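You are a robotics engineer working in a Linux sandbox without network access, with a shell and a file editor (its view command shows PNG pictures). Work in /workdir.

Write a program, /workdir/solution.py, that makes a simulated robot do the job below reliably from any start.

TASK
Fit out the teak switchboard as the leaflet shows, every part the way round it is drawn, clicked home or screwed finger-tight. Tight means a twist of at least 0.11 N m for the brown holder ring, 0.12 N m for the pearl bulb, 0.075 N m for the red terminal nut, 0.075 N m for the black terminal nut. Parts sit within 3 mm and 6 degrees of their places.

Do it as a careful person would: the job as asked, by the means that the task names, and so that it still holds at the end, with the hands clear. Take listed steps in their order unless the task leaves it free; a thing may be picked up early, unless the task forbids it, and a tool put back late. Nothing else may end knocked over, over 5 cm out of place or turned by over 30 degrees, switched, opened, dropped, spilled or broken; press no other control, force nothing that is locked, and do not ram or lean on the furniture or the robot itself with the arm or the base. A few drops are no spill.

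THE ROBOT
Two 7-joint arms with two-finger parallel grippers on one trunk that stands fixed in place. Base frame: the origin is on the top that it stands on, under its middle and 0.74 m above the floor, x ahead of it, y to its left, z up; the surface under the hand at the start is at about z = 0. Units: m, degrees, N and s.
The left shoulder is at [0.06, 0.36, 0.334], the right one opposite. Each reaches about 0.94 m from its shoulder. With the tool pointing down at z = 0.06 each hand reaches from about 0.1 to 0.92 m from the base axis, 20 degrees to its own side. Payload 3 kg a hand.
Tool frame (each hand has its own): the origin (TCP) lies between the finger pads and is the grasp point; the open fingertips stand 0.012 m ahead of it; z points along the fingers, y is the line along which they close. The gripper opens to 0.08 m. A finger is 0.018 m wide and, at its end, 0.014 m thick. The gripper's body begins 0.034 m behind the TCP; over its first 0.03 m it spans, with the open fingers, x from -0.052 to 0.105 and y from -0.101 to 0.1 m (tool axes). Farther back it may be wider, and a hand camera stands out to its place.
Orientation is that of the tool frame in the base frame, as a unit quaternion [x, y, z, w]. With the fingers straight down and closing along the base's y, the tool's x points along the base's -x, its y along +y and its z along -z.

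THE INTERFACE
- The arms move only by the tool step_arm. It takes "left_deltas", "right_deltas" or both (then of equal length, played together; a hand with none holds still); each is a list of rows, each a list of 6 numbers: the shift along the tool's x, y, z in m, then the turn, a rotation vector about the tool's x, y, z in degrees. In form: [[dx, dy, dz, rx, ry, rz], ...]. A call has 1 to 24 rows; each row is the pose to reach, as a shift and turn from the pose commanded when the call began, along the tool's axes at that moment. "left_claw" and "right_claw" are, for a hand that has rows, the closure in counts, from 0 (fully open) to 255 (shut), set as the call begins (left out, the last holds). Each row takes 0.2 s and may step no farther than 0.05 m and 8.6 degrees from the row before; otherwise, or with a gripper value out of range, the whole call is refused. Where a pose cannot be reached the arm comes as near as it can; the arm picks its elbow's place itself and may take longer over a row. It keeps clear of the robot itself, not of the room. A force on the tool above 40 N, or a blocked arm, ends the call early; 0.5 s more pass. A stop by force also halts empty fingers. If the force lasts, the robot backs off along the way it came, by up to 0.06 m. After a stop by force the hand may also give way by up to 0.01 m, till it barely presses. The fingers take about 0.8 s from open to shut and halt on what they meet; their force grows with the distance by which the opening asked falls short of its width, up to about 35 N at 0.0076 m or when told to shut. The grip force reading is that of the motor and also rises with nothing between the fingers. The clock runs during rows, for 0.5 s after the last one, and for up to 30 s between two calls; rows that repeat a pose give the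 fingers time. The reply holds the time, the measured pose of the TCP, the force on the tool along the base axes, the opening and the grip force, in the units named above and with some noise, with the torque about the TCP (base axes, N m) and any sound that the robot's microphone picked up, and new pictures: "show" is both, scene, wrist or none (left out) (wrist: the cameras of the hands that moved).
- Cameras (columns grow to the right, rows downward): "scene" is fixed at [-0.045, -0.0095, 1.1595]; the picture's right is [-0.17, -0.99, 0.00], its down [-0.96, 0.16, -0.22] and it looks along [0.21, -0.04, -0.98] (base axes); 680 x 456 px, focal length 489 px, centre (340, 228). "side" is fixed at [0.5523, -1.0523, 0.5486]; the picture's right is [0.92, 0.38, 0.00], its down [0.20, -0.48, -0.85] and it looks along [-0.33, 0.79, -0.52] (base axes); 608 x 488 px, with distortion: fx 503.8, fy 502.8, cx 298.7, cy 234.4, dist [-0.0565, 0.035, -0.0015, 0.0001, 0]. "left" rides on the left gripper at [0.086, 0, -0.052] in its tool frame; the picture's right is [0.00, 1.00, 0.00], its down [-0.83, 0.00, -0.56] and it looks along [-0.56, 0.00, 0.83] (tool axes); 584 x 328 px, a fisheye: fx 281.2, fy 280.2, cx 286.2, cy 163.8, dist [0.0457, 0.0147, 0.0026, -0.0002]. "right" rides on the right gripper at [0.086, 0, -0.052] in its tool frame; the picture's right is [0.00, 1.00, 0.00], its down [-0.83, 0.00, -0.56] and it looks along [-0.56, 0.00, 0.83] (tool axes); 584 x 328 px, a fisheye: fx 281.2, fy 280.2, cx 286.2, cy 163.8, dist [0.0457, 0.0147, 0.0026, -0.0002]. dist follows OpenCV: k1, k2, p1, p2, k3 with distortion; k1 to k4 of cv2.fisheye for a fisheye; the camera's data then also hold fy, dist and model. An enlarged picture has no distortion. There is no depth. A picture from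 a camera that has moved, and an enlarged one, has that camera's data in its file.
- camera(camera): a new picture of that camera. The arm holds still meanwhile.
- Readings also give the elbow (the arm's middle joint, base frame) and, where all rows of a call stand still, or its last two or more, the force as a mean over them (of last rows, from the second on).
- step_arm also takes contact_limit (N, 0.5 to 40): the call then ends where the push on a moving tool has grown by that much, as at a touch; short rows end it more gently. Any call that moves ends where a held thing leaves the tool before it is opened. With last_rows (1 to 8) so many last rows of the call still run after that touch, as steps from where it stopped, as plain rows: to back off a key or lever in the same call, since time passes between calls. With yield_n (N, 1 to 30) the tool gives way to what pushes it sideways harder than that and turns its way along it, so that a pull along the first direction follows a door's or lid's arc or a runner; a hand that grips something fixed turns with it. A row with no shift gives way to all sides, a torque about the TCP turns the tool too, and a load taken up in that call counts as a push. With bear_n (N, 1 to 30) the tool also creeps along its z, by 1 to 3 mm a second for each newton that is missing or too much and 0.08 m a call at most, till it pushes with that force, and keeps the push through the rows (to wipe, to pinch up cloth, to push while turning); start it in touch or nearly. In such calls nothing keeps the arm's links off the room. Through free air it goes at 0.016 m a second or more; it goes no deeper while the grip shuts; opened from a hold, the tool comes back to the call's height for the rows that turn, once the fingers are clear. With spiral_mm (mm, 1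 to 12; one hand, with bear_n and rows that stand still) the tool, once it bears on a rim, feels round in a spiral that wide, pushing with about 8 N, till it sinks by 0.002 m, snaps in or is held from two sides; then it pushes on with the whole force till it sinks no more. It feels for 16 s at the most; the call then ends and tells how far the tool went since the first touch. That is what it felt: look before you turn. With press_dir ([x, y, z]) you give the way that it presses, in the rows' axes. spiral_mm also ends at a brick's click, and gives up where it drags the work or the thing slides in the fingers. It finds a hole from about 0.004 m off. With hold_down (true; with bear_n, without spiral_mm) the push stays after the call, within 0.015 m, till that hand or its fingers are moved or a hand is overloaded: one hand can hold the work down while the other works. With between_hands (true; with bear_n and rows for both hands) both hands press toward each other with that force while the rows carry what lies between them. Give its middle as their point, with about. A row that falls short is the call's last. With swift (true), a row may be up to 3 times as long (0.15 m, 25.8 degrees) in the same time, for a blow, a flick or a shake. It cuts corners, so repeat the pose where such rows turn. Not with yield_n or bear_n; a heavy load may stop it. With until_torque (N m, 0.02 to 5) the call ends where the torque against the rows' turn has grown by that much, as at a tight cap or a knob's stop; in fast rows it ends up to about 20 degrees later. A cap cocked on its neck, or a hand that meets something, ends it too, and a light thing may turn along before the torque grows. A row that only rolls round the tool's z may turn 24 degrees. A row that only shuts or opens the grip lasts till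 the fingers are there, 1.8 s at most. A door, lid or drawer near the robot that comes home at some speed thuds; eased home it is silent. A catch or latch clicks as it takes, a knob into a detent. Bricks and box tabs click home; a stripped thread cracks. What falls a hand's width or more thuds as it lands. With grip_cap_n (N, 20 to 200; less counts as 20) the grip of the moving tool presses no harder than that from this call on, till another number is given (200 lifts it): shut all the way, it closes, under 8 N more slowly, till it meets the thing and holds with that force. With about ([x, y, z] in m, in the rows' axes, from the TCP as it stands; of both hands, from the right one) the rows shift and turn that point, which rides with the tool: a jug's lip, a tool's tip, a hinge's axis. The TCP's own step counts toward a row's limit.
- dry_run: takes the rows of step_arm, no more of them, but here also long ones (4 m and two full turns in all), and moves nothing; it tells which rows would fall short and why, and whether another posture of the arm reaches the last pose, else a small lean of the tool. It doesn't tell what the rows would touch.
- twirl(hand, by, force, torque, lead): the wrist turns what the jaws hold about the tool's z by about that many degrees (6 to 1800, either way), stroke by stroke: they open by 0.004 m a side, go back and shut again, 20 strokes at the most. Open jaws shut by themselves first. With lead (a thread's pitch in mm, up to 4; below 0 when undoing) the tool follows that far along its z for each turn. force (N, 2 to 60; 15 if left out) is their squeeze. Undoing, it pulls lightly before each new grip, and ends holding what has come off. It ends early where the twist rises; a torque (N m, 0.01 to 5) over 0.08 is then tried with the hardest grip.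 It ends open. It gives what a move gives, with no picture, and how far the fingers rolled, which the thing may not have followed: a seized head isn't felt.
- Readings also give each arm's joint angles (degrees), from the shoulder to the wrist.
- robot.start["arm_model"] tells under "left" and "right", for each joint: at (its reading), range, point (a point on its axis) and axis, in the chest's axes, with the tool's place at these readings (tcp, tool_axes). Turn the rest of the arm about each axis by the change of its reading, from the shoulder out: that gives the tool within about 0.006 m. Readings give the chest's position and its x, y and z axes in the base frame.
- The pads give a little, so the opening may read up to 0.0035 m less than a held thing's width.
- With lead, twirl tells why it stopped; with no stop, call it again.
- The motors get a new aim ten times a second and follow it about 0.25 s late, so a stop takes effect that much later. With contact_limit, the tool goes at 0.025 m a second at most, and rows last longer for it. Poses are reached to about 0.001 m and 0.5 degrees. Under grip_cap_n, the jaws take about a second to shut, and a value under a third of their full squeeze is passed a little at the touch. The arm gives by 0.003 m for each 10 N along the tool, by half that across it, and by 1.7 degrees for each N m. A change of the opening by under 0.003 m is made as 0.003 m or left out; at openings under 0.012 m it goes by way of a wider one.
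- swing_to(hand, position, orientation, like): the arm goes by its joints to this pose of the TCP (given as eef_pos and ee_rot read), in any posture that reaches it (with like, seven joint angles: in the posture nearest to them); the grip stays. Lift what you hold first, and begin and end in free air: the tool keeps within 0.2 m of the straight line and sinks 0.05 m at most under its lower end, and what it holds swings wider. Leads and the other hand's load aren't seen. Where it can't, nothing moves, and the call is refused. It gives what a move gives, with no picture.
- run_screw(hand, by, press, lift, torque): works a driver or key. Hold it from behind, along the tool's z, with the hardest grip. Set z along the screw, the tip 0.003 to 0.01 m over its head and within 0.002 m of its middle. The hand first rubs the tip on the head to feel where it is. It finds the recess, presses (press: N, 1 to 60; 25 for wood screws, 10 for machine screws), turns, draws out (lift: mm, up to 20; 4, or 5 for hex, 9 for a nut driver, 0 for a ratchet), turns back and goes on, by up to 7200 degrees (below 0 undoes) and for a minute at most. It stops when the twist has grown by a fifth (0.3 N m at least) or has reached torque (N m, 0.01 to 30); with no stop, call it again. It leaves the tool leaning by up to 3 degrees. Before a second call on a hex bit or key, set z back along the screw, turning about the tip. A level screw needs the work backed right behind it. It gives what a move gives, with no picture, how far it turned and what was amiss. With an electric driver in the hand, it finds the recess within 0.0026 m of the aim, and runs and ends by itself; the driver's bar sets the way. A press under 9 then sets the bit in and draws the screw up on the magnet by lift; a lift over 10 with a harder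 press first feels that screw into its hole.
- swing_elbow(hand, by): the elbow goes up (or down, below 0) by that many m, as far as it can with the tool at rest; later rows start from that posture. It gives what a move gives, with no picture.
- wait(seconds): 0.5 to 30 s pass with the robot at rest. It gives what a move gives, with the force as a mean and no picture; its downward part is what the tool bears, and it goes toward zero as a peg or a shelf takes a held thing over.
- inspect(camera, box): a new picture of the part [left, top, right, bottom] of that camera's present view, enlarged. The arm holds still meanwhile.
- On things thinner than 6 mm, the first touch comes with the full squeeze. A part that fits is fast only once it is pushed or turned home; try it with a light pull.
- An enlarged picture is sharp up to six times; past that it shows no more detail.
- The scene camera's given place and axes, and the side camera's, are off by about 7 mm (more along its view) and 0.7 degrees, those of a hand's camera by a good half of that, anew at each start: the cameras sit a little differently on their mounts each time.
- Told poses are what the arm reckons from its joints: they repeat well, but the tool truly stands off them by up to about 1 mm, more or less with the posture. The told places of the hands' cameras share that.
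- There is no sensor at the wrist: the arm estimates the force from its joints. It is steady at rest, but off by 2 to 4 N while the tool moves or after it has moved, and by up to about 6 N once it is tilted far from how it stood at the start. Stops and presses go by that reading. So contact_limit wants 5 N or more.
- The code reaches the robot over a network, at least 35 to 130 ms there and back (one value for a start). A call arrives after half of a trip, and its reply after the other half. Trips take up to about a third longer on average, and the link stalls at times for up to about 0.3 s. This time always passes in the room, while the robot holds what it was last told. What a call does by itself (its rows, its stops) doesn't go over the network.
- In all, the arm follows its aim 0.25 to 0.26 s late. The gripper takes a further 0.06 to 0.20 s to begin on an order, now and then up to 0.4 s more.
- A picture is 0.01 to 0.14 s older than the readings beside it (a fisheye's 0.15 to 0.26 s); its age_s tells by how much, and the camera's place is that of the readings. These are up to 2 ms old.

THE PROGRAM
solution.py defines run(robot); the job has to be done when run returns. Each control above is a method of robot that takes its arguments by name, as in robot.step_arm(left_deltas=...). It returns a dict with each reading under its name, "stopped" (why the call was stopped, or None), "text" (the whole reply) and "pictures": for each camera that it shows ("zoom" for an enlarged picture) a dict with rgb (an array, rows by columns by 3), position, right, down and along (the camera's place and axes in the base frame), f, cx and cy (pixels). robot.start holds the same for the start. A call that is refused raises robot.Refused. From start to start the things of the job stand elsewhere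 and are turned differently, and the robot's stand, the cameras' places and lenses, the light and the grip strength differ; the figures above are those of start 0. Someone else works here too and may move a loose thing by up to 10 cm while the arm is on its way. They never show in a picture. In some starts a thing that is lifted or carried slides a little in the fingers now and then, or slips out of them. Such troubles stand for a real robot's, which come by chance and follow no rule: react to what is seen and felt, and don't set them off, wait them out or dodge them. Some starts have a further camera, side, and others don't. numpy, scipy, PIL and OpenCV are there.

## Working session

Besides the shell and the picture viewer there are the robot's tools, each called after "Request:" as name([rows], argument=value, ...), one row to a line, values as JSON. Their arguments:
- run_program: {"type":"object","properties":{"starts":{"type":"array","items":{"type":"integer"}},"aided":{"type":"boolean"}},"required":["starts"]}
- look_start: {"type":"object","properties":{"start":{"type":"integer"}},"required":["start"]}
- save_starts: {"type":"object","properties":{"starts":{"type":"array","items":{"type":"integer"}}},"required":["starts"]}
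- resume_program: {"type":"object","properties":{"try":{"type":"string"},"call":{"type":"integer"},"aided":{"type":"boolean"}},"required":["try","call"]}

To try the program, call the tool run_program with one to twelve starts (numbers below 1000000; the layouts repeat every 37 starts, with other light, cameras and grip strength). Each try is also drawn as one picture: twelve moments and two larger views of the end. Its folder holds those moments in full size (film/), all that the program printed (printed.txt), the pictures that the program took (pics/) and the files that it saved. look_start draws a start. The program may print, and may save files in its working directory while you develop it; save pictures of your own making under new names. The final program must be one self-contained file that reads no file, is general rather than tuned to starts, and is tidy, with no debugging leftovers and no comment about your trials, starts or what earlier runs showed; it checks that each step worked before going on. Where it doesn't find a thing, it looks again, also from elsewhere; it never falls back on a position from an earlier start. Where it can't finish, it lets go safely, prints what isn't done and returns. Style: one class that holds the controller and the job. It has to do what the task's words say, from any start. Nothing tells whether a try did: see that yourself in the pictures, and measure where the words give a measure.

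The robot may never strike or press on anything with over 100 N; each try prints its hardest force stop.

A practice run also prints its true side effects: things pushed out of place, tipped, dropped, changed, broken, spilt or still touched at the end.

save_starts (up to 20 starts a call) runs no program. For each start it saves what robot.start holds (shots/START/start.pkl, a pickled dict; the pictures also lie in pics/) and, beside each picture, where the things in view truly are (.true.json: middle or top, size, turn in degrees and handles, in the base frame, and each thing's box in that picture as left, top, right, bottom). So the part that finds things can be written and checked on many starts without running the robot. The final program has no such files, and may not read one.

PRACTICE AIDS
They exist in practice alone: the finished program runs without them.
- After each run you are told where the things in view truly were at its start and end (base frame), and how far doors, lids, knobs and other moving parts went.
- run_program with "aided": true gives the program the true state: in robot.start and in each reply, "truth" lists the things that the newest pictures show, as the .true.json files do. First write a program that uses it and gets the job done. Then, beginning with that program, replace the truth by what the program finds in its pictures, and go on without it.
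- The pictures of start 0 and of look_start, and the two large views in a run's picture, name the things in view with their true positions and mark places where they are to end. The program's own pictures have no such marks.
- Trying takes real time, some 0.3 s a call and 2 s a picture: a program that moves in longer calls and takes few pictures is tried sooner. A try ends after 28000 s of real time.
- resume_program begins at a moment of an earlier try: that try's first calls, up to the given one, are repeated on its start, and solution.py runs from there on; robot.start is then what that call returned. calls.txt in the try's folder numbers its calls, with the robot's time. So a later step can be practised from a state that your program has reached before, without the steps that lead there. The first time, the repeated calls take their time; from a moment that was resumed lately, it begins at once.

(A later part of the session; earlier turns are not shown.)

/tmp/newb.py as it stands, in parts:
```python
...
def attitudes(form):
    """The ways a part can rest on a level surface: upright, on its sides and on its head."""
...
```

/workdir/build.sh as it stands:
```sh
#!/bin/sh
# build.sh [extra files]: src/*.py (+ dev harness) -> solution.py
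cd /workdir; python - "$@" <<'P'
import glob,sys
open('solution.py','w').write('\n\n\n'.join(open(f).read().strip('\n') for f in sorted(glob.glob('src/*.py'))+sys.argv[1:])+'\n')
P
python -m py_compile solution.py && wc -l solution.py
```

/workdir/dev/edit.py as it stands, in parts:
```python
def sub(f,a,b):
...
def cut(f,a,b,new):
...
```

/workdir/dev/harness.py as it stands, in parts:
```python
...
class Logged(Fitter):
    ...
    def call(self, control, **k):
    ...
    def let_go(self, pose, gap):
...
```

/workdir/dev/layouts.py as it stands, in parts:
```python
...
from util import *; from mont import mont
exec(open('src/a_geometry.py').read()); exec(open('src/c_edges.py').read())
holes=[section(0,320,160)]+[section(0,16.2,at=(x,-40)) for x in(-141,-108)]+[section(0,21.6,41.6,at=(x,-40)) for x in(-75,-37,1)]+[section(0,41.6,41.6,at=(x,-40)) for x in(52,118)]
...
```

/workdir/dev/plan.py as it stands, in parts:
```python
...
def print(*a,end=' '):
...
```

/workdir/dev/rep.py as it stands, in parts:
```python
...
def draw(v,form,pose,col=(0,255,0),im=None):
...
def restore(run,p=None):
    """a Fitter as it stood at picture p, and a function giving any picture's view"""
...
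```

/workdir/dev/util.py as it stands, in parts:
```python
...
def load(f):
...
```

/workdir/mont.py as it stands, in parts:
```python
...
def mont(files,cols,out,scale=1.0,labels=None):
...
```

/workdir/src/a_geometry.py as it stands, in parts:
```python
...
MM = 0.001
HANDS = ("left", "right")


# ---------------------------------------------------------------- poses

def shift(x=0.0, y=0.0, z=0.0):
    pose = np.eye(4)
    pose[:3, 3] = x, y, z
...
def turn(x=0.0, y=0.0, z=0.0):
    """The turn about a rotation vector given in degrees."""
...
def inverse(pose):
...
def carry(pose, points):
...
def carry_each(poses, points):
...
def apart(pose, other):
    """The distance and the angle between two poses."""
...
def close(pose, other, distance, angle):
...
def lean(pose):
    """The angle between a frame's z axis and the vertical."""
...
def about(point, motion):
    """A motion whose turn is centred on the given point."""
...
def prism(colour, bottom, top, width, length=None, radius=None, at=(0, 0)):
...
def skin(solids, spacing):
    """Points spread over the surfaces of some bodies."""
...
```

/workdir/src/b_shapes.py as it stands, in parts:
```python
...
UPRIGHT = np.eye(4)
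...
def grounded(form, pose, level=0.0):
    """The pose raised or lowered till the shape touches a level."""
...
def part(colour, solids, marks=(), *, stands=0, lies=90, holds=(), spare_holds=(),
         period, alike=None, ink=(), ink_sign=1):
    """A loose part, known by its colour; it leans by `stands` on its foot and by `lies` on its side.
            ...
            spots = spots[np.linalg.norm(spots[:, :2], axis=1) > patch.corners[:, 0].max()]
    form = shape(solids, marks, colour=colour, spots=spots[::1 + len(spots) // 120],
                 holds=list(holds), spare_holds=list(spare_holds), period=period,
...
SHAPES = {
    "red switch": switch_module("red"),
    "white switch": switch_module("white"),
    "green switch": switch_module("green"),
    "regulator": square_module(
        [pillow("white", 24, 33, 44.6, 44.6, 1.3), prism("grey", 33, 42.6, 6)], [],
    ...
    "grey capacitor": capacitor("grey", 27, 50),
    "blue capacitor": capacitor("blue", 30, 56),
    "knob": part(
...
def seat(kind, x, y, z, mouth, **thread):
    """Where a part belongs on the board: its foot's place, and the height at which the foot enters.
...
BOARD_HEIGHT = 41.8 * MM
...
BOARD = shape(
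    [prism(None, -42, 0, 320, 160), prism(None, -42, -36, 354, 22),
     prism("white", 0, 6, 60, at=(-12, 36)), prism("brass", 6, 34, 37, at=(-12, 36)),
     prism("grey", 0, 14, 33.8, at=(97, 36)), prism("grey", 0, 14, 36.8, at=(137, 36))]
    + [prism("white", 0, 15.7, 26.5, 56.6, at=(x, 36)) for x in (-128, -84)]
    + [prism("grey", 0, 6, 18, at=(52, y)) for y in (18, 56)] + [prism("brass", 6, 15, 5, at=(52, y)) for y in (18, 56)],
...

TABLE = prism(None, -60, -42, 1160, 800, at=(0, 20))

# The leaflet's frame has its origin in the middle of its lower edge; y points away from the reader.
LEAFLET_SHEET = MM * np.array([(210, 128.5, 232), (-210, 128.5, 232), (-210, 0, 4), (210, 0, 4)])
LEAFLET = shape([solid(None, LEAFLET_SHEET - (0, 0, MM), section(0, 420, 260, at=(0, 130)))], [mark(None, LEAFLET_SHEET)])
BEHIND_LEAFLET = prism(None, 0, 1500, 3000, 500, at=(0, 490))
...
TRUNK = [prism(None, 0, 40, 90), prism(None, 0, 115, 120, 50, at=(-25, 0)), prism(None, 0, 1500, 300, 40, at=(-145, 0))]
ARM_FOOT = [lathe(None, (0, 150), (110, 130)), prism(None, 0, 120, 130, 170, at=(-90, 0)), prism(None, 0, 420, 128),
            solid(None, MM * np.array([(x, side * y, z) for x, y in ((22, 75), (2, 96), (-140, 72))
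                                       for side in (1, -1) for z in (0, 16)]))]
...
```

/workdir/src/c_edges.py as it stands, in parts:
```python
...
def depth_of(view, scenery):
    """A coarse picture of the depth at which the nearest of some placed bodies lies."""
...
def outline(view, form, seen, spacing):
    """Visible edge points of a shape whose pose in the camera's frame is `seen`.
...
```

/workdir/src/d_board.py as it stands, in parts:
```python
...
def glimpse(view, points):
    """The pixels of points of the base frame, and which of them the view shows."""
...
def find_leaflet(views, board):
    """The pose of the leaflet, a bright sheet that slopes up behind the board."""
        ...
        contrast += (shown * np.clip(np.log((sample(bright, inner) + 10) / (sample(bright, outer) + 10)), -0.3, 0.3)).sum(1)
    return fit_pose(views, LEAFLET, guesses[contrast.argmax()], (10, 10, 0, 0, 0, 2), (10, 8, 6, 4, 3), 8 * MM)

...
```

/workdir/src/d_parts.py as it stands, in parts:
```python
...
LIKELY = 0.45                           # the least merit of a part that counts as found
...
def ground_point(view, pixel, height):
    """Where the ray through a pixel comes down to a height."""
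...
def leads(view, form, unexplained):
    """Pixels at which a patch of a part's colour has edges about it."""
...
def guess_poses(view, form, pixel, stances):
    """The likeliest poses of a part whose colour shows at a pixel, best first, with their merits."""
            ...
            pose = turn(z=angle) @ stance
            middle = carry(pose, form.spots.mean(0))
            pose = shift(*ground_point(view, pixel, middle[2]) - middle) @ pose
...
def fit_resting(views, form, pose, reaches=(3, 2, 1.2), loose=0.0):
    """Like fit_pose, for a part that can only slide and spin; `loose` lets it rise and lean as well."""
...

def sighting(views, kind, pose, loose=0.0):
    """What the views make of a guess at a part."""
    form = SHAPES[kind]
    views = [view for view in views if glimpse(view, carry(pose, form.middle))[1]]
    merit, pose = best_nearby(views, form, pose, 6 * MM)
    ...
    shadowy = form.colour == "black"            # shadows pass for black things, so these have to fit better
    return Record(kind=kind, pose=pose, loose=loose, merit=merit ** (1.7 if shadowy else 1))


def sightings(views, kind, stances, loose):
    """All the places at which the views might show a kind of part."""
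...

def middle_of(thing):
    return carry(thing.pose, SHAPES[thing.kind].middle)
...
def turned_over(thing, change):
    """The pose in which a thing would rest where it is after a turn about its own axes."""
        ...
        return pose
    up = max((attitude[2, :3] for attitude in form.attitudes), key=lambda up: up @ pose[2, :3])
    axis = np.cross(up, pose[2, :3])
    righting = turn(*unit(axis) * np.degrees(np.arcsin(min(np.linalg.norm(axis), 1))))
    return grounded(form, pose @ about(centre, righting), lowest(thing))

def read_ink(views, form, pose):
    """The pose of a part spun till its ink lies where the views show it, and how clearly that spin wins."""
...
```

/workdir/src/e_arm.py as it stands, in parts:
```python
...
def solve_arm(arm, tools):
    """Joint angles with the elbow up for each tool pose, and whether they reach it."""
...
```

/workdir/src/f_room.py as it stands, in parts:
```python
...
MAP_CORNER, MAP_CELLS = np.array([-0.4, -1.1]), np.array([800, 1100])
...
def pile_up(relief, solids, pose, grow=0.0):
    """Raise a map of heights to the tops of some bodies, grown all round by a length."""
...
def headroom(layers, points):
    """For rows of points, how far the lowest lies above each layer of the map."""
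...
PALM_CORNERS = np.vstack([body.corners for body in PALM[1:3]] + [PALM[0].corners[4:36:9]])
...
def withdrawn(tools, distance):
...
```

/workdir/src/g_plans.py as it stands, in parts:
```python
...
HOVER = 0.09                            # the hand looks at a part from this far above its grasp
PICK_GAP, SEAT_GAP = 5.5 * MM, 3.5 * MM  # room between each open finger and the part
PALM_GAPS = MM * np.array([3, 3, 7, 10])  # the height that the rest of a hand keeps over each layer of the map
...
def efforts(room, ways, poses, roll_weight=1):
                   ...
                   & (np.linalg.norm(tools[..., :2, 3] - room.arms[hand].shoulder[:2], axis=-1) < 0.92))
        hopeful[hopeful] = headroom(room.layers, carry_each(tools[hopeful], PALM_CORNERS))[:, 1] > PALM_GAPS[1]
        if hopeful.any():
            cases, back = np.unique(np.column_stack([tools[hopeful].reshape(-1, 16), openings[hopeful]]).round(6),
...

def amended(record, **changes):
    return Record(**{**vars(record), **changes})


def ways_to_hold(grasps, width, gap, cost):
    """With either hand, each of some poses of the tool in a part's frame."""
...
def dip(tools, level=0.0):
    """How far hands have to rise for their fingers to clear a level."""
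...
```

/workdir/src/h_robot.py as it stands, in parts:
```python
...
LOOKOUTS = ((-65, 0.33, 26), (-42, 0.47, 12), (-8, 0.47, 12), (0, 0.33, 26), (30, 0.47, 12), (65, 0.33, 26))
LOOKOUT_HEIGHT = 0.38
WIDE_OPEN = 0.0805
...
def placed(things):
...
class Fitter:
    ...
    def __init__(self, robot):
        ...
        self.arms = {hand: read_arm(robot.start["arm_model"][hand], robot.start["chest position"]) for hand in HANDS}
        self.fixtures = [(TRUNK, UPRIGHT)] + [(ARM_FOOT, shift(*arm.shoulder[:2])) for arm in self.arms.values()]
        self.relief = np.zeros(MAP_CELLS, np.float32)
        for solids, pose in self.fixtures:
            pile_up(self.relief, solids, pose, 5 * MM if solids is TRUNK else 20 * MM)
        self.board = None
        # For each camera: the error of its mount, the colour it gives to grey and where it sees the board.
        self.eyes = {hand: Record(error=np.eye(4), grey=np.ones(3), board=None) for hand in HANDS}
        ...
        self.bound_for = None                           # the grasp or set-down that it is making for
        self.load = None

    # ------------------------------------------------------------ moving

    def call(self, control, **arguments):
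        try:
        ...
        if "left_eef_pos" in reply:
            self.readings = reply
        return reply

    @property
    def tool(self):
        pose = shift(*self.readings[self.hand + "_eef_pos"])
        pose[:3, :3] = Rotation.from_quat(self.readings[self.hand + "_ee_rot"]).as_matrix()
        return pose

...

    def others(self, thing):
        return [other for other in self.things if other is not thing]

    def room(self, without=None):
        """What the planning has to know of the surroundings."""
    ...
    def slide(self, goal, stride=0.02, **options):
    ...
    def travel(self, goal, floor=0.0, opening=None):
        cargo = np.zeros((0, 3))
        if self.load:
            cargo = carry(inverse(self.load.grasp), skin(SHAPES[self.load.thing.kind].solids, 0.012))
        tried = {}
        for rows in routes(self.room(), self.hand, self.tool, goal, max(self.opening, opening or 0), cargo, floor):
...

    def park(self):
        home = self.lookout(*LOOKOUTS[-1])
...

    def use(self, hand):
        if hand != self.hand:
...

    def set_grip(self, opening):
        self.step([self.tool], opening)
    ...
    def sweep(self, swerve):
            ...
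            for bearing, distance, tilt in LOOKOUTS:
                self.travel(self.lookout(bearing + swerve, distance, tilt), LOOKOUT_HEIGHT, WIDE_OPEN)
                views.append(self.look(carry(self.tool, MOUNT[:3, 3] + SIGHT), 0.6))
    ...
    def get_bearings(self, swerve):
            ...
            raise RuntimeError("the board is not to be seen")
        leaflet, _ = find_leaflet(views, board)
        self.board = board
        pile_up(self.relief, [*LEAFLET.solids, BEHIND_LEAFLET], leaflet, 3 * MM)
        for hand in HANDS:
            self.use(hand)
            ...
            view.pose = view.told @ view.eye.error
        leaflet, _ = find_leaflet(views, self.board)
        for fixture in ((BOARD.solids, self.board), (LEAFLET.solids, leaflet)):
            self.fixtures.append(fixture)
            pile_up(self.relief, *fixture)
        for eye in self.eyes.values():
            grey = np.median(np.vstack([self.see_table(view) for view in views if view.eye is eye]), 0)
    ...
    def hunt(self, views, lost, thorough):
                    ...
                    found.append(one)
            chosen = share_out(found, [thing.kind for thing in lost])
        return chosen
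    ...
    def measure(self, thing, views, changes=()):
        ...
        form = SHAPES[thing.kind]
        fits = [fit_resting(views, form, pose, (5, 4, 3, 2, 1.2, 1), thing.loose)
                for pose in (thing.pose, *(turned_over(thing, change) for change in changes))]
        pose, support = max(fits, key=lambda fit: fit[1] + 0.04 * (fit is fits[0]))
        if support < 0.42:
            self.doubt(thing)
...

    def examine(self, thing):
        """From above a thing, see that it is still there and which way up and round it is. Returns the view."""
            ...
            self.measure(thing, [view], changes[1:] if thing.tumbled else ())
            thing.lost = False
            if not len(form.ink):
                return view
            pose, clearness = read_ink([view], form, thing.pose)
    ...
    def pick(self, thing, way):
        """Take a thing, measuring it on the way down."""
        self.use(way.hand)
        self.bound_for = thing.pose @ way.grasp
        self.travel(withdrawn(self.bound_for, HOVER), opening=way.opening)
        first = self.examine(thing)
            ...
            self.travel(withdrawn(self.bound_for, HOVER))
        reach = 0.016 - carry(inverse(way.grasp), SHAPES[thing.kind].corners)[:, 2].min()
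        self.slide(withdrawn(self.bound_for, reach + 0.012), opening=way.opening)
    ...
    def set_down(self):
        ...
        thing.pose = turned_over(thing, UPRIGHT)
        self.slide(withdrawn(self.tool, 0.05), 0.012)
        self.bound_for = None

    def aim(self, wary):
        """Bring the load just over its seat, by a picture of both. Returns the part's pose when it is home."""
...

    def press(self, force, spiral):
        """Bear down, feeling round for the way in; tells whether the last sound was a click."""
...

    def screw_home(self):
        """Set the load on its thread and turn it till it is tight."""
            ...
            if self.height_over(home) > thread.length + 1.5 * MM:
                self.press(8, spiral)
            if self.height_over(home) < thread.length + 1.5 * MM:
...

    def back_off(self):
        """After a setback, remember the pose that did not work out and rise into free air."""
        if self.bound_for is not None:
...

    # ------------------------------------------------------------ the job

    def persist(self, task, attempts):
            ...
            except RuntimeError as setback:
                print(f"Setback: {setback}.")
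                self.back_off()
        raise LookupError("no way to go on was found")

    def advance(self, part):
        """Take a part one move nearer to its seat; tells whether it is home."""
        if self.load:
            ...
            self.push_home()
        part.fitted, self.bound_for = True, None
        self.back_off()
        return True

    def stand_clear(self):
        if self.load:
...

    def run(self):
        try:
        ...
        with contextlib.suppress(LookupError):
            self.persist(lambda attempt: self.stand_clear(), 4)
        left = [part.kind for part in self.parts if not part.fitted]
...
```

```bash
cd /workdir
cat dev/edit.py; cat > /tmp/e.py <<'E'
exec(open('/workdir/dev/edit.py').read())
H='h_robot.py'
sub(H,'''        self.load = None

    # ------------------------------------------------------------ moving
''','''        self.load = None
        self.sounds = ""                                # what has been heard since a part was offered to its seat

    # ------------------------------------------------------------ moving
''')
sub(H,'''            self.readings = reply
        return reply
''','''            self.readings = reply
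        self.sounds += "".join(re.findall(r"heard:(.*)", reply["text"])).replace("click", "snap")
        return reply
''')
sub(H,'''    def others(self, thing):''','''    @property
    def clicked(self):
        return self.sounds.count("snap") > self.sounds.count("pop")

    def others(self, thing):''')
cut(H,'''    def park(self):''','''    def use(self, hand):''','''    def posture(self, pose):
        return solve_arm(self.arms[self.hand], pose[None])[0][0]

    def twisted(self):
        """Whether the arm has strayed from the posture with the elbow up, which the planning counts on."""
        return np.abs(self.posture(self.tool) - self.readings[self.hand + "_joint angles"]).max() > 25

    def take_post(self, post, floor=0.2, opening=None):
        """Take the hand to a pose high in free air, and untwist the arm there."""
        for stuck in (False, True):
            with contextlib.suppress(RuntimeError):
                if stuck:
                    self.call("swing_elbow", hand=self.hand, by=0.4)
                    self.slide(shift(z=max(0, 0.22 - self.tool[2, 3])) @ self.tool)
                if opening or not close(self.tool, post, 0.02, 5):
                    self.travel(post, floor, opening)
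                break
        with contextlib.suppress(RuntimeError):
            if self.tool[2, 3] > 0.18 and (self.twisted() or not close(self.tool, post, 0.02, 5)):
                self.call("swing_to", hand=self.hand, position=post[:3, 3].tolist(), like=self.posture(post).tolist(),
                          orientation=Rotation.from_matrix(post[:3, :3]).as_quat().tolist())
        if not close(self.tool, post, 0.02, 5):
            raise RuntimeError(f"the {self.hand} hand does not get into free air")

    def park(self):
        self.take_post(self.lookout(*LOOKOUTS[-1]), LOOKOUT_HEIGHT if self.board is None else 0.2)

''')
sub(H,'''    def set_grip(self, opening):''','''    def hover(self, thing, way):
        """Bring an empty hand to where it looks at a thing before taking it."""
        self.use(way.hand)
        grasp, shoulder = thing.pose @ way.grasp, self.arms[way.hand].shoulder
        if self.tool[2, 3] > 0.3 or (self.twisted() and not close(self.tool, grasp, 0.15, 180)):
            bearing = np.sign(shoulder[1]) * np.degrees(np.arctan2(*(grasp[:3, 3] - shoulder)[1::-1]))
            self.take_post(self.lookout(np.clip(bearing, -42, 42), 0.47, 12))
        self.bound_for = grasp
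        if not close(self.tool, withdrawn(grasp, HOVER), 0.004, 3):
            self.travel(withdrawn(grasp, HOVER), opening=way.opening)

    def back_off(self):
        """Rise from where the hand has worked, no farther than to where it looked from."""
        worked, self.bound_for = self.bound_for, None
        if worked is not None and close(self.tool, worked, HOVER - 0.01, 181):
            self.slide(withdrawn(self.tool, min(HOVER - apart(self.tool, worked)[0], 0.05)), 0.012)

    def set_grip(self, opening):''')
sub(H,'''self.travel(self.lookout(bearing + swerve, distance, tilt), LOOKOUT_HEIGHT, WIDE_OPEN)''','''self.take_post(self.lookout(bearing + swerve, distance, tilt), LOOKOUT_HEIGHT, WIDE_OPEN)''')
cut(H,'''        self.use(way.hand)
        self.bound_for = thing.pose @ way.grasp
        self.travel(withdrawn(self.bound_for, HOVER), opening''','''        reach = 0.016''','''        self.hover(thing, way)
        first = self.examine(thing)
        way = self.choose(thing)
        if not way:
            raise RuntimeError(f"the {thing.kind} is hemmed in")
        self.hover(thing, way)
''')
sub(H,'''        self.slide(withdrawn(self.tool, 0.05), 0.012)
        self.bound_for = None

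    def aim''','''        self.back_off()

    def aim''')
cut(H,'''    def press(self, force, spiral):''','''    def screw_home''','''    def press(self, force, rows=3, **options):
        self.step([self.tool] * rows, bear_n=force, press_dir=(-self.tool[2, :3]).tolist(), **options)
        self.check_load()

    def shove(self):
        """Push straight down firmly, then ease off."""
        self.press(29, rows=14)
        self.press(4, rows=10)

    def height_over(self, home):
        return (self.tool @ inverse(self.load.grasp) - home)[2, 3]

    def push_home(self):
        """Push the load into its seat till it clicks; if it binds in the grip, finish with the shut fingers' tips."""
        load, thing, self.sounds = self.load, self.load.thing, ""
        for spiral in (3, 5, 7):
            home = self.aim(wary=spiral > 3)
            self.press(20, spiral_mm=spiral)
            if not self.clicked and self.height_over(home) < thing.seat.depth - 3 * MM:
                self.shove()
            if "snap" in self.sounds or self.height_over(home) < 4 * MM:
                break
            self.feel(shift(z=thing.seat.depth + 0.004) @ home @ load.grasp)
        else:
            raise RuntimeError(f"the {thing.kind} does not find its way in")
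        self.let_go(home, SEAT_GAP)
        on_top = shift(z=dip(home @ load.square, carry(home, SHAPES[thing.kind].corners)[:, 2].max())) @ home @ load.square
        for _ in range(2):
            if not self.clicked:
                self.slide(shift(z=0.008 + (on_top - self.tool)[2, 3]) @ self.tool, 0.012)
                self.set_grip(0)
                self.feel(shift(z=-0.005) @ on_top, by_way_of=shift(z=0.008) @ on_top)
                self.shove()
        if "snap" not in self.sounds:
            raise RuntimeError(f"the {thing.kind} does not click home")

''')
sub(H,"self.press(8, spiral)","self.press(8, spiral_mm=spiral)")
cut(H,'''    def back_off(self):
        """After a setback''','''    # ------------------------------------------------------------ the job''','')
sub(H,'''                print(f"Setback: {setback}.")
                self.back_off()
''','''                print(f"Setback: {setback}.")
                if self.bound_for is not None:
                    self.snags[self.hand].append(self.bound_for)
                with contextlib.suppress(RuntimeError):
                    self.back_off()
''')
sub(H,'''        if self.load:
            self.set_down()
        if part.lost:''','''        if part.fitted:
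            return True
        if self.load:
            self.set_down()
        if part.lost:''')
sub(H,'''        part.fitted, self.bound_for = True, None
''','''        part.fitted = True
''')
# stale relief, side tables
sub(H,'''        self.relief = np.zeros(MAP_CELLS, np.float32)
        for solids, pose in self.fixtures:
            pile_up(self.relief, solids, pose, 5 * MM if solids is TRUNK else 20 * MM)
        self.board = None
''','''        self.board = self.fixtures = self.relief = None
        self.draw_map()
''')
sub(H,'''        self.fixtures = [(TRUNK, UPRIGHT)] + [(ARM_FOOT, shift(*arm.shoulder[:2])) for arm in self.arms.values()]
''','')
sub(H,'''    def room(self, without=None):''','''    def draw_map(self, leaflet=None):
        """Note what stands fast: the robot and, once the leaflet is found, the bench with all on it."""
        self.fixtures = [(TRUNK, UPRIGHT)] + [(ARM_FOOT, shift(*arm.shoulder[:2])) for arm in self.arms.values()]
        self.relief = np.zeros(MAP_CELLS, np.float32)
        for solids, pose in self.fixtures:
            pile_up(self.relief, solids, pose, 5 * MM if solids is TRUNK else 20 * MM)
        if leaflet is not None:
            self.fixtures += [(BOARD.solids, self.board), (LEAFLET.solids, leaflet)]
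            for solids, pose in (*self.fixtures[-2:], (BESIDE_TABLE, self.board), ([BEHIND_LEAFLET], leaflet)):
                pile_up(self.relief, solids, pose, 3 * MM if pose is leaflet else 0)

    def room(self, without=None):''')
sub(H,'''        leaflet, _ = find_leaflet(views, board)
        self.board = board
        pile_up(self.relief, [*LEAFLET.solids, BEHIND_LEAFLET], leaflet, 3 * MM)
''','''        self.board = board
        self.draw_map(find_leaflet(views, board))
''')
sub(H,'''        leaflet, _ = find_leaflet(views, self.board)
        for fixture in ((BOARD.solids, self.board), (LEAFLET.solids, leaflet)):
            self.fixtures.append(fixture)
            pile_up(self.relief, *fixture)
''','''        self.draw_map(find_leaflet(views, self.board))
''')
sub('d_board.py',"(10, 8, 6, 4, 3), 8 * MM)","(10, 8, 6, 4, 3), 8 * MM)[0]")
sub('b_shapes.py','''at=(0, 20))
''','''at=(0, 20))
BESIDE_TABLE = [prism(None, -42, 110, 600, 900, at=(x, 20)) for x in (-940, 940)]      # room for other people's things
''')
sub('g_plans.py','''        hopeful[hopeful] = headroom(room.layers, carry_each(tools[hopeful], PALM_CORNERS))[:, 1] > PALM_GAPS[1]
''','''        for distance in (0, 0.02, 0.04, 0.06):
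            corners = carry_each(withdrawn(tools[hopeful], distance), PALM_CORNERS)
            hopeful[hopeful] = headroom(room.layers, corners)[:, 1] > PALM_GAPS[1]
''')
sub('d_parts.py','''    up = max((attitude[2, :3] for attitude in form.attitudes), key=lambda up: up @ pose[2, :3])
''','''    spun = [attitude @ turn(z=angle) for attitude in form.attitudes for angle in range(0, 360, form.alike or 360)]
    up = max((attitude[2, :3] for attitude in spun), key=lambda up: up @ pose[2, :3])
''')
E
python /tmp/e.py; ./build.sh dev/harness.py
cat > /tmp/a.py <<'E'
exec(open('/workdir/dev/rep.py').read())
def fits(run,p,kind):
    F,V=restore(run,p); t=[t for t in F.things if t.kind==kind and not t.fitted][0]; form=SHAPES[kind]
    v=V(p); v.depth=depth_of(v,F.fixtures+v.fingers+placed(F.others(t)))
    p0,s0=fit_resting([v],form,t.pose,(5,4,3,2,1.2,1),t.loose); t.pose=p0
    N=lambda p: len(outline(v,form,inverse(v.pose)@p,1.5*MM)[0])
    out=[(round(lean(p0)),round(s0,2),N(p0))]
    for r in ((5,4,3,2,1.2,1),(1.5,1.2,1),(1,1)):
        q,s=fit_resting([v],form,turned_over(t,turn(y=180)),r,t.loose); out.append((round(s,2),N(q)))
    print(run,p,str(out).replace('np.float64',''))
    return cv2.resize(draw(v,form,q),(500,500))
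ims=[fits('016_start12',p,'blue capacitor') for p in (80,85,90,93,98,103,122)]
mont(ims[:3]+ims[4:],3,'/workdir/v/a.png',1.0,list('abcdef'))
E
python /tmp/a.py
```

```text
def sub(f,a,b):
    f='/workdir/src/'+f if '/' not in f else f
    s=open(f).read(); assert s.count(a)==1,(f,a,s.count(a)); open(f,'w').write(s.replace(a,b))
def cut(f,a,b,new):
    f='/workdir/src/'+f if '/' not in f else f
    s=open(f).read(); i=s.index(a); j=s.index(b,i) if b else len(s); open(f,'w').write(s[:i]+new+s[j:])
1895 solution.py
016_start12 80 [(90, (0.9), 136), ((0.51), 190), ((0.42), 190), ((0.4), 190)]
016_start12 85 [(90, (0.79), 189), ((0.62), 136), ((0.5), 136), ((0.49), 136)]
016_start12 90 [(0, (0.7), 190), ((0.85), 136), ((0.84), 136), ((0.8), 136)]
016_start12 93 [(180, (0.97), 136), ((0.71), 190), ((0.7), 190), ((0.71), 190)]
016_start12 98 [(90, (0.87), 189), ((0.63), 136), ((0.51), 136), ((0.52), 136)]
016_start12 103 [(0, (0.93), 190), ((0.78), 136), ((0.8), 136), ((0.79), 136)]
016_start12 122 [(90, (0.84), 176), ((0.66), 98), ((0.67), 100), ((0.67), 100)]
```

```bash
cd /workdir; cat > /tmp/b.py <<'E'
exec(open('/workdir/dev/rep.py').read())
for k,f in SHAPES.items(): print(k,len(f.spots),f.spots.mean(0)*1e3,f.middle*1e3, skin([b for b in f.solids if b.colour==f.colour],5*MM).mean(0)*1e3)
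E
python /tmp/b.py
```

```text
red switch 83 [-0.05 -0.05 30.33] [ 0.   0.  17.6] [ 0.    0.   30.38]
white switch 83 [-0.05 -0.05 30.33] [ 0.   0.  17.6] [ 0.    0.   30.38]
green switch 83 [-0.05 -0.05 30.33] [ 0.   0.  17.6] [ 0.    0.   30.38]
regulator 118 [ 0.   -1.59 30.94] [ 0.   0.  21.3] [ 0.  -0.  28.5]
outlet 118 [-0.   -1.72 30.94] [ 0.   0.  16.5] [ 0.   0.  28.5]
fuse carrier 107 [ 0.03 -0.97 21.73] [ 0.  0. 18.] [ 0.  -0.  22.4]
orange pilot light 82 [ 0.    0.   31.53] [ 0.   0.  18.7] [ 0.    0.   31.53]
blue pilot light 82 [ 0.    0.   31.53] [ 0.   0.  18.7] [ 0.    0.   31.53]
red nut 82 [0.   0.   7.34] [0.  0.  7.5] [0.   0.   7.34]
black nut 82 [0.   0.   7.34] [0.  0.  7.5] [0.   0.   7.34]
grey capacitor 113 [-0.04  0.04 23.94] [ 0.  0. 25.] [-0.   -0.   24.99]
blue capacitor 91 [ 0.   -0.06 22.79] [ 0.  0. 28.] [ 0.    0.   27.99]
knob 66 [ 0.   -0.78 10.03] [0.  0.  8.1] [0.   0.   8.07]
tester 115 [ 0.08  0.07 31.63] [ 0.   0.  22.7] [-0.  -0.  32.4]
holder ring 91 [-0.05  0.29  7.96] [0. 0. 8.] [-0.   -0.    7.99]
bulb 115 [-0.01  0.04 47.78] [ 0.    0.   36.59] [ 0.   0.  47.9]
square rest 110 [ 0. -0. 12.] [ 0.  0. 12.] [-0. -0. 12.]
round rest 118 [-0.  0. 12.] [ 0.  0. 12.] [-0.  0. 12.]
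```

```bash
cd /workdir; cat > /tmp/e.py <<'E'
exec(open('/workdir/dev/edit.py').read())
sub('b_shapes.py','colour=colour, spots=spots[::1 + len(spots) // 120],','colour=colour, spots=spots[::1 + len(spots) // 120], heart=spots.mean(0),')
s=open('/workdir/src/d_parts.py').read().replace('form.spots.mean(0)','form.heart'); open('/workdir/src/d_parts.py','w').write(s)
sub('d_parts.py','''    centre = form.heart
    pose = thing.pose @ about(centre * (0, 0, 1), change)''','''    pose = thing.pose @ about(form.heart, change)''')
sub('d_parts.py','about(centre, righting)','about(form.heart, righting)')
E
python /tmp/e.py; python /tmp/a.py
```

```text
016_start12 80 [(90, (0.9), 136), ((0.84), 190), ((0.84), 190), ((0.84), 190)]
016_start12 85 [(90, (0.79), 189), ((0.93), 136), ((0.93), 136), ((0.93), 136)]
016_start12 90 [(0, (0.7), 190), ((0.85), 136), ((0.84), 136), ((0.8), 136)]
016_start12 93 [(180, (0.97), 136), ((0.71), 190), ((0.7), 190), ((0.71), 190)]
016_start12 98 [(90, (0.87), 189), ((0.93), 136), ((0.93), 136), ((0.93), 136)]
016_start12 103 [(0, (0.93), 190), ((0.78), 136), ((0.8), 136), ((0.79), 136)]
016_start12 122 [(90, (0.84), 176), ((0.87), 124), ((0.87), 124), ((0.91), 124)]
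```

```bash
cd /workdir; cat > /tmp/e.py <<'E'
exec(open('/workdir/dev/edit.py').read())
H='h_robot.py'; P='d_parts.py'
sub(P,'''def sighting(views, kind, pose, loose=0.0):
    """What the views make of a guess at a part."""
    form = SHAPES[kind]
''','''def sighting(views, form, pose, loose):
    """What the views make of a guess at a part."""
''')
sub(P,"Record(kind=kind, pose=pose, loose=loose, merit","Record(pose=pose, loose=loose, merit")
cut(P,'def sightings(','def middle_of','''def sightings(views, form, stances, loose):
    """All the places at which the views might show a part."""
    found, tried = [], []
    for view in views:
        for pixel in leads(view, form, view.unexplained):
            if sum(np.linalg.norm(ground_point(view, pixel, spot[2]) - spot) < 0.7 * form.radius for spot in tried) < 2:
                guesses = guess_poses(view, form, pixel, stances)[:1 + len(stances) // 2]
                tried += [carry(guesses[0][1], form.heart)] * (2 if guesses[0][0] > LIKELY + 0.1 else 1)
                found += [sighting(views, form, pose, loose) for merit, pose in guesses if merit > 0.3]
    return found


def guises(form, stage):
    """The looks and stances of a part to search for: standing (0), lying (1), leaning (2) or on the board (3)."""
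    floor = shift(z=BOARD_HEIGHT * (stage == 3))
    yield form, floor @ (form.attitudes[:1], form.attitudes[1:], form.leanings, form.attitudes + form.leanings)[stage]
    body = form.solids[0]
    if stage and body.colour == "slate":        # a module on its face shows little but its grey body
        grey = amended(form, colour="grey", spots=skin([body], 8 * MM), heart=body.middle)
        yield grey, floor @ ([form.attitudes[-1]] * (stage != 2) + [grounded(form, turn(x=150))] * (stage > 1))


''')
cut(H,'''                form = SHAPES[kind]
                raised''','''            chosen = share_out''','''                for form, stances in guises(SHAPES[kind], stage):
                    for one in sightings(views, form, stances, 10 * (stage > 1)):
                        one.kind = kind
                        one.merit *= self.credit(one, known) * (1 if thorough else 0.85) * (0.9 if one.loose else 1)
                        found.append(one)
''')
cut(H,'''        fits = [fit_resting(views, form, pose, (5, 4''','''        if support < 0.42''','''
        def fitted(pose, trust):
            pose, support = fit_resting(views, form, pose, (5, 4, 3, 2, 1.2, 1), thing.loose)
            edges = sum(len(outline(view, form, inverse(view.pose) @ pose, MM)[0]) for view in views)
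            return max(support + trust - 0.55, 0) * edges + support, pose, support

        first = fitted(thing.pose, 0.015)
        rivals = [fitted(turned_over(amended(thing, pose=first[1]), change), 0) for change in changes]
        _, pose, support = max([first, *rivals], key=lambda fit: fit[0])
''')
# amended goes up front
sub('g_plans.py','''def amended(record, **changes):
    return Record(**{**vars(record), **changes})


''','')
sub('a_geometry.py','''HANDS = ("left", "right")

''','''HANDS = ("left", "right")


def amended(record, **changes):
    return Record(**{**vars(record), **changes})

''')
E
python /tmp/e.py; cat >> dev/rep.py <<'E'
def ready(run,p):
    F,V=restore(run,p); F.draw_map(F.fixtures[-1][1]); return F,V
E
cat > /tmp/a.py <<'E'
exec(open('/workdir/dev/rep.py').read())
import time
F,V=ready('016_start15',50)
for a in (50,66):
    t=time.time(); o=F.things[4]; o.lost=True; o.pose=None
    F.take_stock([V(p) for p in range(a,a+16)],True); print(o.lost, o.pose, time.time()-t)
# outlet / regulator ink cross check
for run in sorted(glob.glob('/workdir/runs/016_*')):
    run=run.split('/')[-1]; out=[]
    for kind in ('regulator','outlet'):
        m=re.search(r'PICK '+kind+r'.*?\[\d+ p(\d+) \d+s\]   measured',open(f'/workdir/runs/{run}/log.txt').read(),re.S); p=int(m[1])
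        F,V=restore(run,p); t=[t for t in F.things if t.kind==kind][0]; v=V(p); v.depth=depth_of(v,F.fixtures+v.fingers+placed(F.others(t)))
        for k in ('regulator','outlet'):
            q,s=fit_resting([v],SHAPES[k],t.pose,(5,4,3,2,1.2,1)); out.append(f'{kind[:3]} as {k[:3]} {s:.2f} ink {read_ink([v],SHAPES[k],q)[1]:.2f}')
    print(run,' | '.join(out))
E
OMP_NUM_THREADS=1 python /tmp/a.py
```

```text
False [[ 0.79  0.61 -0.    0.15]
 [ 0.61 -0.79 -0.   -0.01]
 [-0.   -0.   -1.    0.03]
 [ 0.    0.    0.    1.  ]] 5.4178972244262695
False [[ 0.79  0.61 -0.    0.15]
 [ 0.61 -0.79  0.   -0.01]
 [-0.   -0.   -1.    0.03]
 [ 0.    0.    0.    1.  ]] 4.6534459590911865
016_start12 reg as reg 0.91 ink 0.26 | reg as out 0.67 ink 0.03 | out as reg 0.67 ink 0.05 | out as out 0.88 ink 1.08
016_start13 reg as reg 0.99 ink 0.24 | reg as out 0.72 ink 0.01 | out as reg 0.57 ink 0.04 | out as out 0.83 ink 1.25
016_start15 reg as reg 0.96 ink 0.12 | reg as out 0.77 ink 0.11 | out as reg 0.82 ink 0.09 | out as out 0.86 ink 1.66
016_start18 reg as reg 0.97 ink 0.23 | reg as out 0.71 ink 0.09 | out as reg 0.81 ink 0.11 | out as out 0.86 ink 1.96
016_start20 reg as reg 0.98 ink 0.26 | reg as out 0.64 ink 0.03 | out as reg 0.67 ink 0.01 | out as out 0.96 ink 0.90
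016_start31 reg as reg 0.96 ink 0.16 | reg as out 0.64 ink 0.10 | out as reg 0.67 ink 0.03 | out as out 0.88 ink 1.05
016_start32 reg as reg 0.99 ink 0.24 | reg as out 0.67 ink 0.00 | out as reg 0.67 ink 0.00 | out as out 0.88 ink 0.87
016_start34 reg as reg 0.94 ink 0.26 | reg as out 0.68 ink 0.02 | out as reg 0.81 ink 0.06 | out as out 0.87 ink 2.02
016_start4 reg as reg 1.00 ink 0.23 | reg as out 0.69 ink 0.05 | out as reg 0.70 ink 0.00 | out as out 0.99 ink 0.97
016_start7 reg as reg 0.98 ink 0.24 | reg as out 0.74 ink 0.11 | out as reg 0.66 ink 0.03 | out as out 0.98 ink 0.85
016_start8 reg as reg 0.94 ink 0.18 | reg as out 0.58 ink 0.16 | out as reg 0.52 ink 0.00 | out as out 0.99 ink 0.89
016_start9 reg as reg 0.90 ink 0.22 | reg as out 0.57 ink 0.01 | out as reg 0.70 ink 0.04 | out as out 0.87 ink 0.95
```

```bash
cd /workdir; cat > /tmp/e.py <<'E'
exec(open('/workdir/dev/edit.py').read())
H='h_robot.py'
sub(H,'''    def examine(self, thing):''','''    def tell_apart(self, thing, view):
        """The two square modules look alike from afar, but only the outlet has deep black holes."""
        twins = {part.kind: part for part in self.parts if part.kind in ("regulator", "outlet") and not part.fitted}
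        if len(twins) == 2 and thing.kind in twins and lean(thing.pose) < 20:
            if (read_ink([view], SHAPES["outlet"], thing.pose)[1] > 0.45) != (thing.kind == "outlet"):
                for part, other in zip(twins.values(), [amended(twin) for twin in reversed(twins.values())]):
                    part.pose, part.lost, part.tumbled, part.loose = other.pose, other.lost, other.tumbled, other.loose
                self.bound_for = None
                raise RuntimeError("the regulator and the outlet were taken for each other")

    def examine(self, thing):''')
sub(H,'''            thing.lost = False
            if not len(form.ink):''','''            thing.lost = False
            self.tell_apart(thing, view)
            if not len(form.ink):''')
cut(H,'''    def stand_clear(self):''','''    def run(self):''','''    def stand_clear(self, attempt):
        """Leave any load on a free spot or, failing that, on what lies under it, and park the hand."""
        if self.load and attempt < 3:
            self.set_down()
        elif self.load:
            self.feel(shift(z=-self.tool[2, 3]) @ self.tool)
            self.let_go(self.tool @ inverse(self.load.grasp), PICK_GAP)
        self.park()
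        return True

''')
sub(H,"self.persist(lambda attempt: self.stand_clear(), 4)","self.persist(self.stand_clear, 6)")
E
python /tmp/e.py; ./build.sh dev/harness.py; (cd /tmp; export OMP_NUM_THREADS=1 OPENBLAS_NUM_THREADS=1; for n in 12 18; do timeout 500 python /workdir/dev/sim.py $n > /tmp/sim$n.txt 2>&1 & done)
cat > /tmp/a.py <<'E'
exec(open('/workdir/dev/rep.py').read())
ims=[];ls=[]
for run,ps in (('016_start9',(17,19)),('016_start4',(13,18)),('016_start7',(14,19))):
    F,V=restore(run,21)
    for p in ps:
        v=V(p); T=v.l['tool']; o=v.l['opening']
        c=glimpse(v,carry(T,(9,o/2+0.008,0)))[0].astype(int); s=4
        im=cv2.resize(cv2.copyMakeBorder(v.rgb[...,::-1],60,260,60,260,0)[c[1]:c[1]+120,c[0]:c[0]+120],None,fx=s,fy=s,interpolation=cv2.INTER_CUBIC)
        ims.append(cv2.resize(v.rgb[...,::-1],(480,480))); ls.append(f'{run} {p} {c}')
mont(ims,3,'/workdir/v/a.png',1.0,ls)
E
python /tmp/a.py; grep -n "def \|heard" dev/sim.py
```

```text
1923 solution.py
6:def layout(n):
19:    def __init__(s,n,faults=()):
22:    def tool(s,h):
24:    def put(s,h,p):
27:    def seat(s,t):
30:    def step_arm(s,**k):
64:                s.put(h,shift(*(s.B@q.pose-t.pose)[:3,3])@s.tool(h)); t.home=True; s.st['text']='heard: snap'
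66:    def dry_run(s,**k): return dict(text='',stopped=None)
67:    def twirl(s,hand,by,**k):
70:    def inspect(s,camera,box):
75:        def fill(pts,pose,col):Traceback (most recent call last):
  File "/tmp/a.py", line 8, in <module>
    im=cv2.resize(cv2.copyMakeBorder(v.rgb[...,::-1],60,260,60,260,0)[c[1]:c[1]+120,c[0]:c[0]+120],None,fx=s,fy=s,interpolation=cv2.INTER_CUBIC)
cv2.error: OpenCV(4.12.0) /io/opencv/modules/imgproc/src/resize.cpp:4208: error: (-215:Assertion failed) !ssize.empty() in function 'resize'
```

View /workdir/v/a.png

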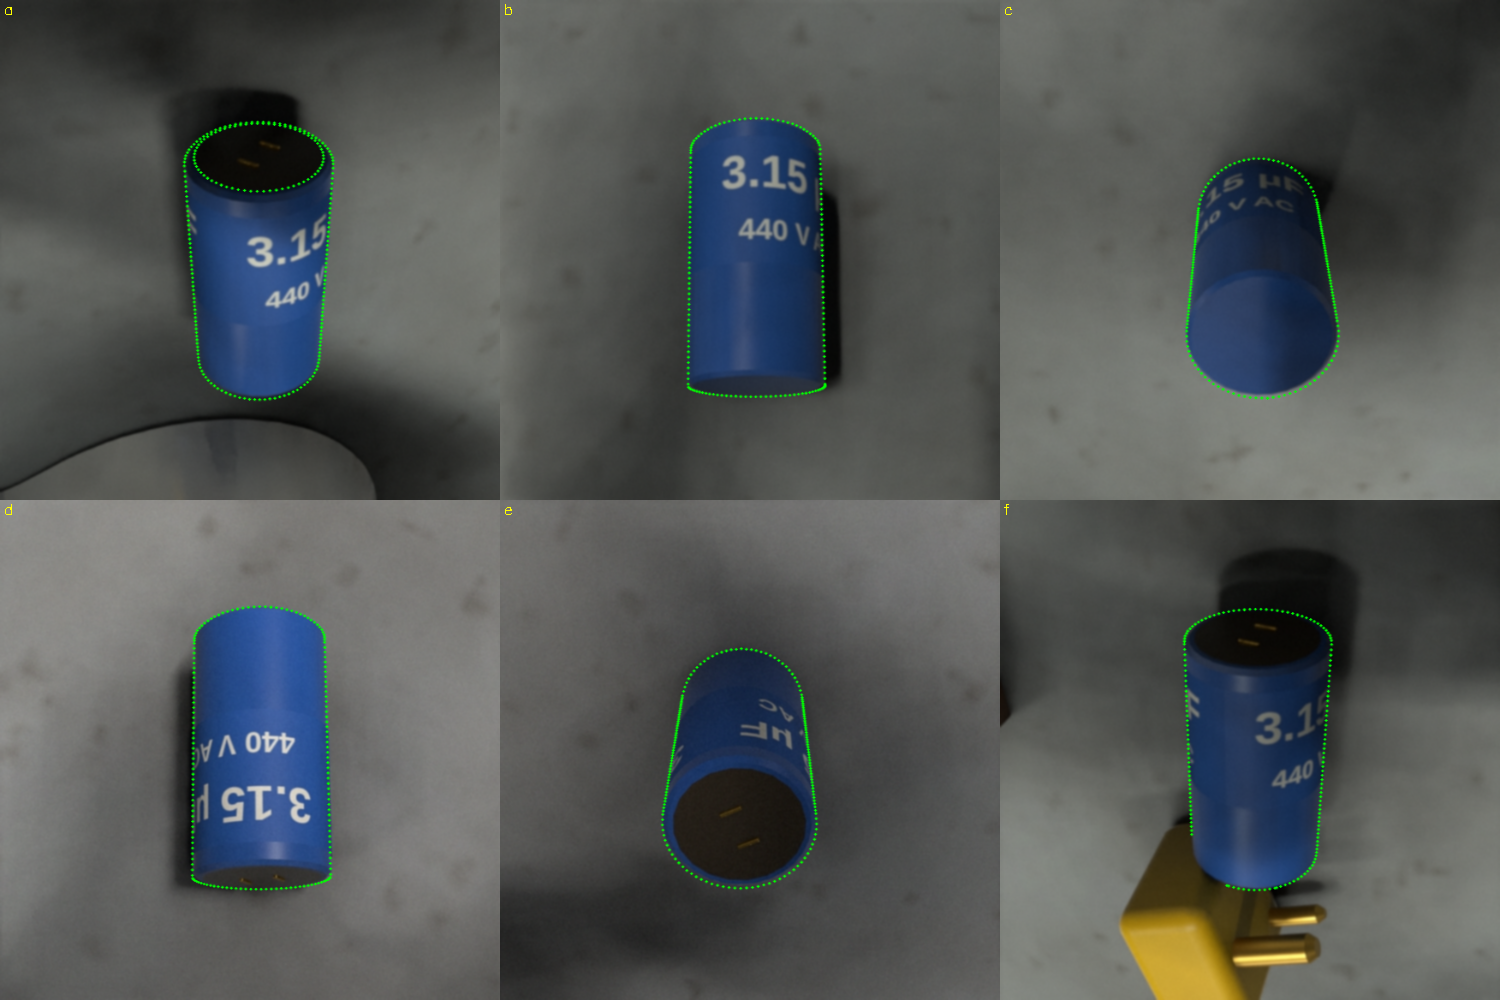

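```bash
cd /workdir; sed -n '19,69p' dev/sim.py | cut -c1-260; tail -5 /tmp/sim12.txt; sed -i '/copyMakeBorder/d; s/(9,o/(0.009,o/' /tmp/a.py; python /tmp/a.py
```

```text
    def __init__(s,n,faults=()):
        s.start=pickle.load(open(f'/workdir/shots/{n%37}/start.pkl','rb')); s.st={k:v for k,v in s.start.items() if k!='pictures'}; s.st['text']=''
        s.B,s.L,s.T=layout(n); s.held={}; s.faults=list(faults); s.rng=np.random.default_rng(n); s.pics=0
    def tool(s,h):
        p=shift(*s.st[h+'_eef_pos']); p[:3,:3]=Rotation.from_quat(s.st[h+'_ee_rot']).as_matrix(); return p
    def put(s,h,p):
        s.st[h+'_eef_pos']=list(p[:3,3]); s.st[h+'_ee_rot']=list(Rotation.from_matrix(p[:3,:3]).as_quat())
        if h in s.held: t,H=s.held[h]; t.pose=p@H
    def seat(s,t):
        for q in SEATS:
            if q.kind==t.kind and np.linalg.norm((s.B@q.pose-t.pose)[:2,3])<.003: return q
    def step_arm(s,**k):
        s.st=dict(s.st,text='',stopped=None); json.dumps(k)
        h='left' if 'left_deltas' in k else 'right'; rows=np.array([[0]*6]+k[h+'_deltas']); assert len(rows)<=25
        assert np.linalg.norm(np.diff(rows[:,:3],axis=0),axis=1).max()<=.05
        r=Rotation.from_rotvec(rows[:,3:],degrees=True); assert np.degrees((r[:-1].inv()*r[1:]).magnitude()).max()<=8.6
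        T0=s.tool(h)
        if h+'_claw' in k:
            w=(255-k[h+'_claw'])/255*.0805
            if w>0 and h in s.held:
                t,_=s.held.pop(h)
                if not s.seat(t): t.loose=0; t.pose=grounded(SHAPES[t.kind],turned_over(t,UPRIGHT))
            if w==0:
                for t in s.T:
                    if np.linalg.norm(middle_of(t)-T0[:3,3])>.05 or t.home: continue
                    p=carry(inverse(T0)@t.pose,skin(SHAPES[t.kind].solids,.002)); p=p[(abs(p[:,0])<.009)&(p[:,2]<.0125)&(p[:,2]>-.006)&(abs(p[:,1])<s.st[h+'_grip_width']/2)]
                    if len(p): w=np.ptp(p[:,1])-.001; s.held[h]=(t,shift(y=-(p[:,1].max()+p[:,1].min())/2)@inverse(T0)@t.pose)
            s.st[h+'_grip_width']=w
        for row in rows[1:]:
            T=T0@shift(*row[:3])@turn(*row[3:]); s.put(h,T); s.st['time_s']+=.2
            if T[2,3]<.3:
                P=np.vstack([carry(T,PALM_SKIN),finger_skin(T[None],s.st[h+'_grip_width'])[0]])
                for name,(solids,pose) in [('board',(BOARD.solids,s.B)),('leaflet',(LEAFLET.solids,s.L))]+[(t.kind,placed([t])[0]) for t in s.T if t is not s.held.get(h,[0])[0] and np.linalg.norm(t.pose[:3,3]-T[:3,3])<.16]:
                    Q=carry(inverse(pose),P)
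                    for b in solids:
                        q=Q[np.linalg.norm(Q-b.middle,axis=1)<b.radius]
                        if len(q) and (q@b.planes[:,:3].T+b.planes[:,3]).max(1).min()<-.0008: print('!!HIT',name,T[:3,3].round(3))
            if 'drop' in s.faults and h in s.held and T[2,3]>.08 and s.rng.random()<.02:
                t,_=s.held.pop(h); F=SHAPES[t.kind]; b=carry(inverse(s.B),T[:3,3]); on=abs(b[0])<.19 and abs(b[1])<.11
                t.pose=shift(*T[:2,3],on*BOARD_HEIGHT)@turn(z=s.rng.uniform(0,360))@F.attitudes[s.rng.integers(len(F.attitudes)-(t.kind=='bulb'))]; print('!!DROP',t.kind,on,round(lean(t.pose)))
                s.st[h+'_grip_width']=0; s.st['stopped']='left'; return s.st
        s.st['time_s']+=.5
        if 'bear_n' in k and h in s.held:
            t=s.held[h][0]; q=s.seat(t); s.st['time_s']+=5
            if q and not q.thread and (not SHAPES[t.kind].period or abs(wrap(heading(t.pose)+90,SHAPES[t.kind].period))<6):
                s.put(h,shift(*(s.B@q.pose-t.pose)[:3,3])@s.tool(h)); t.home=True; s.st['text']='heard: snap'
        return s.st
    def dry_run(s,**k): return dict(text='',stopped=None)
    def twirl(s,hand,by,**k):
        t,_=s.held.pop(hand); q=s.seat(t); t.pose=s.B@q.pose; t.home=True; n=360*q.thread.length/MM/q.thread.pitch
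        s.st=dict(s.st,stopped='rose to the torque asked for'); s.st['fingers rolled']=n; s.st[hand+'_grip_width']+=.009; s.st['time_s']+=n/15; s.put(hand,s.tool(hand)@turn(z=70)); return s.st
  File "<string>", line 22, in call
  File "/workdir/src/h_robot.py", line 43, in call
    reply = getattr(self.robot, control)(**arguments)
            ~~~~~~~^^^^^^^^^^^^^^^^^^^^^
AttributeError: 'Sim' object has no attribute 'swing_to'
```

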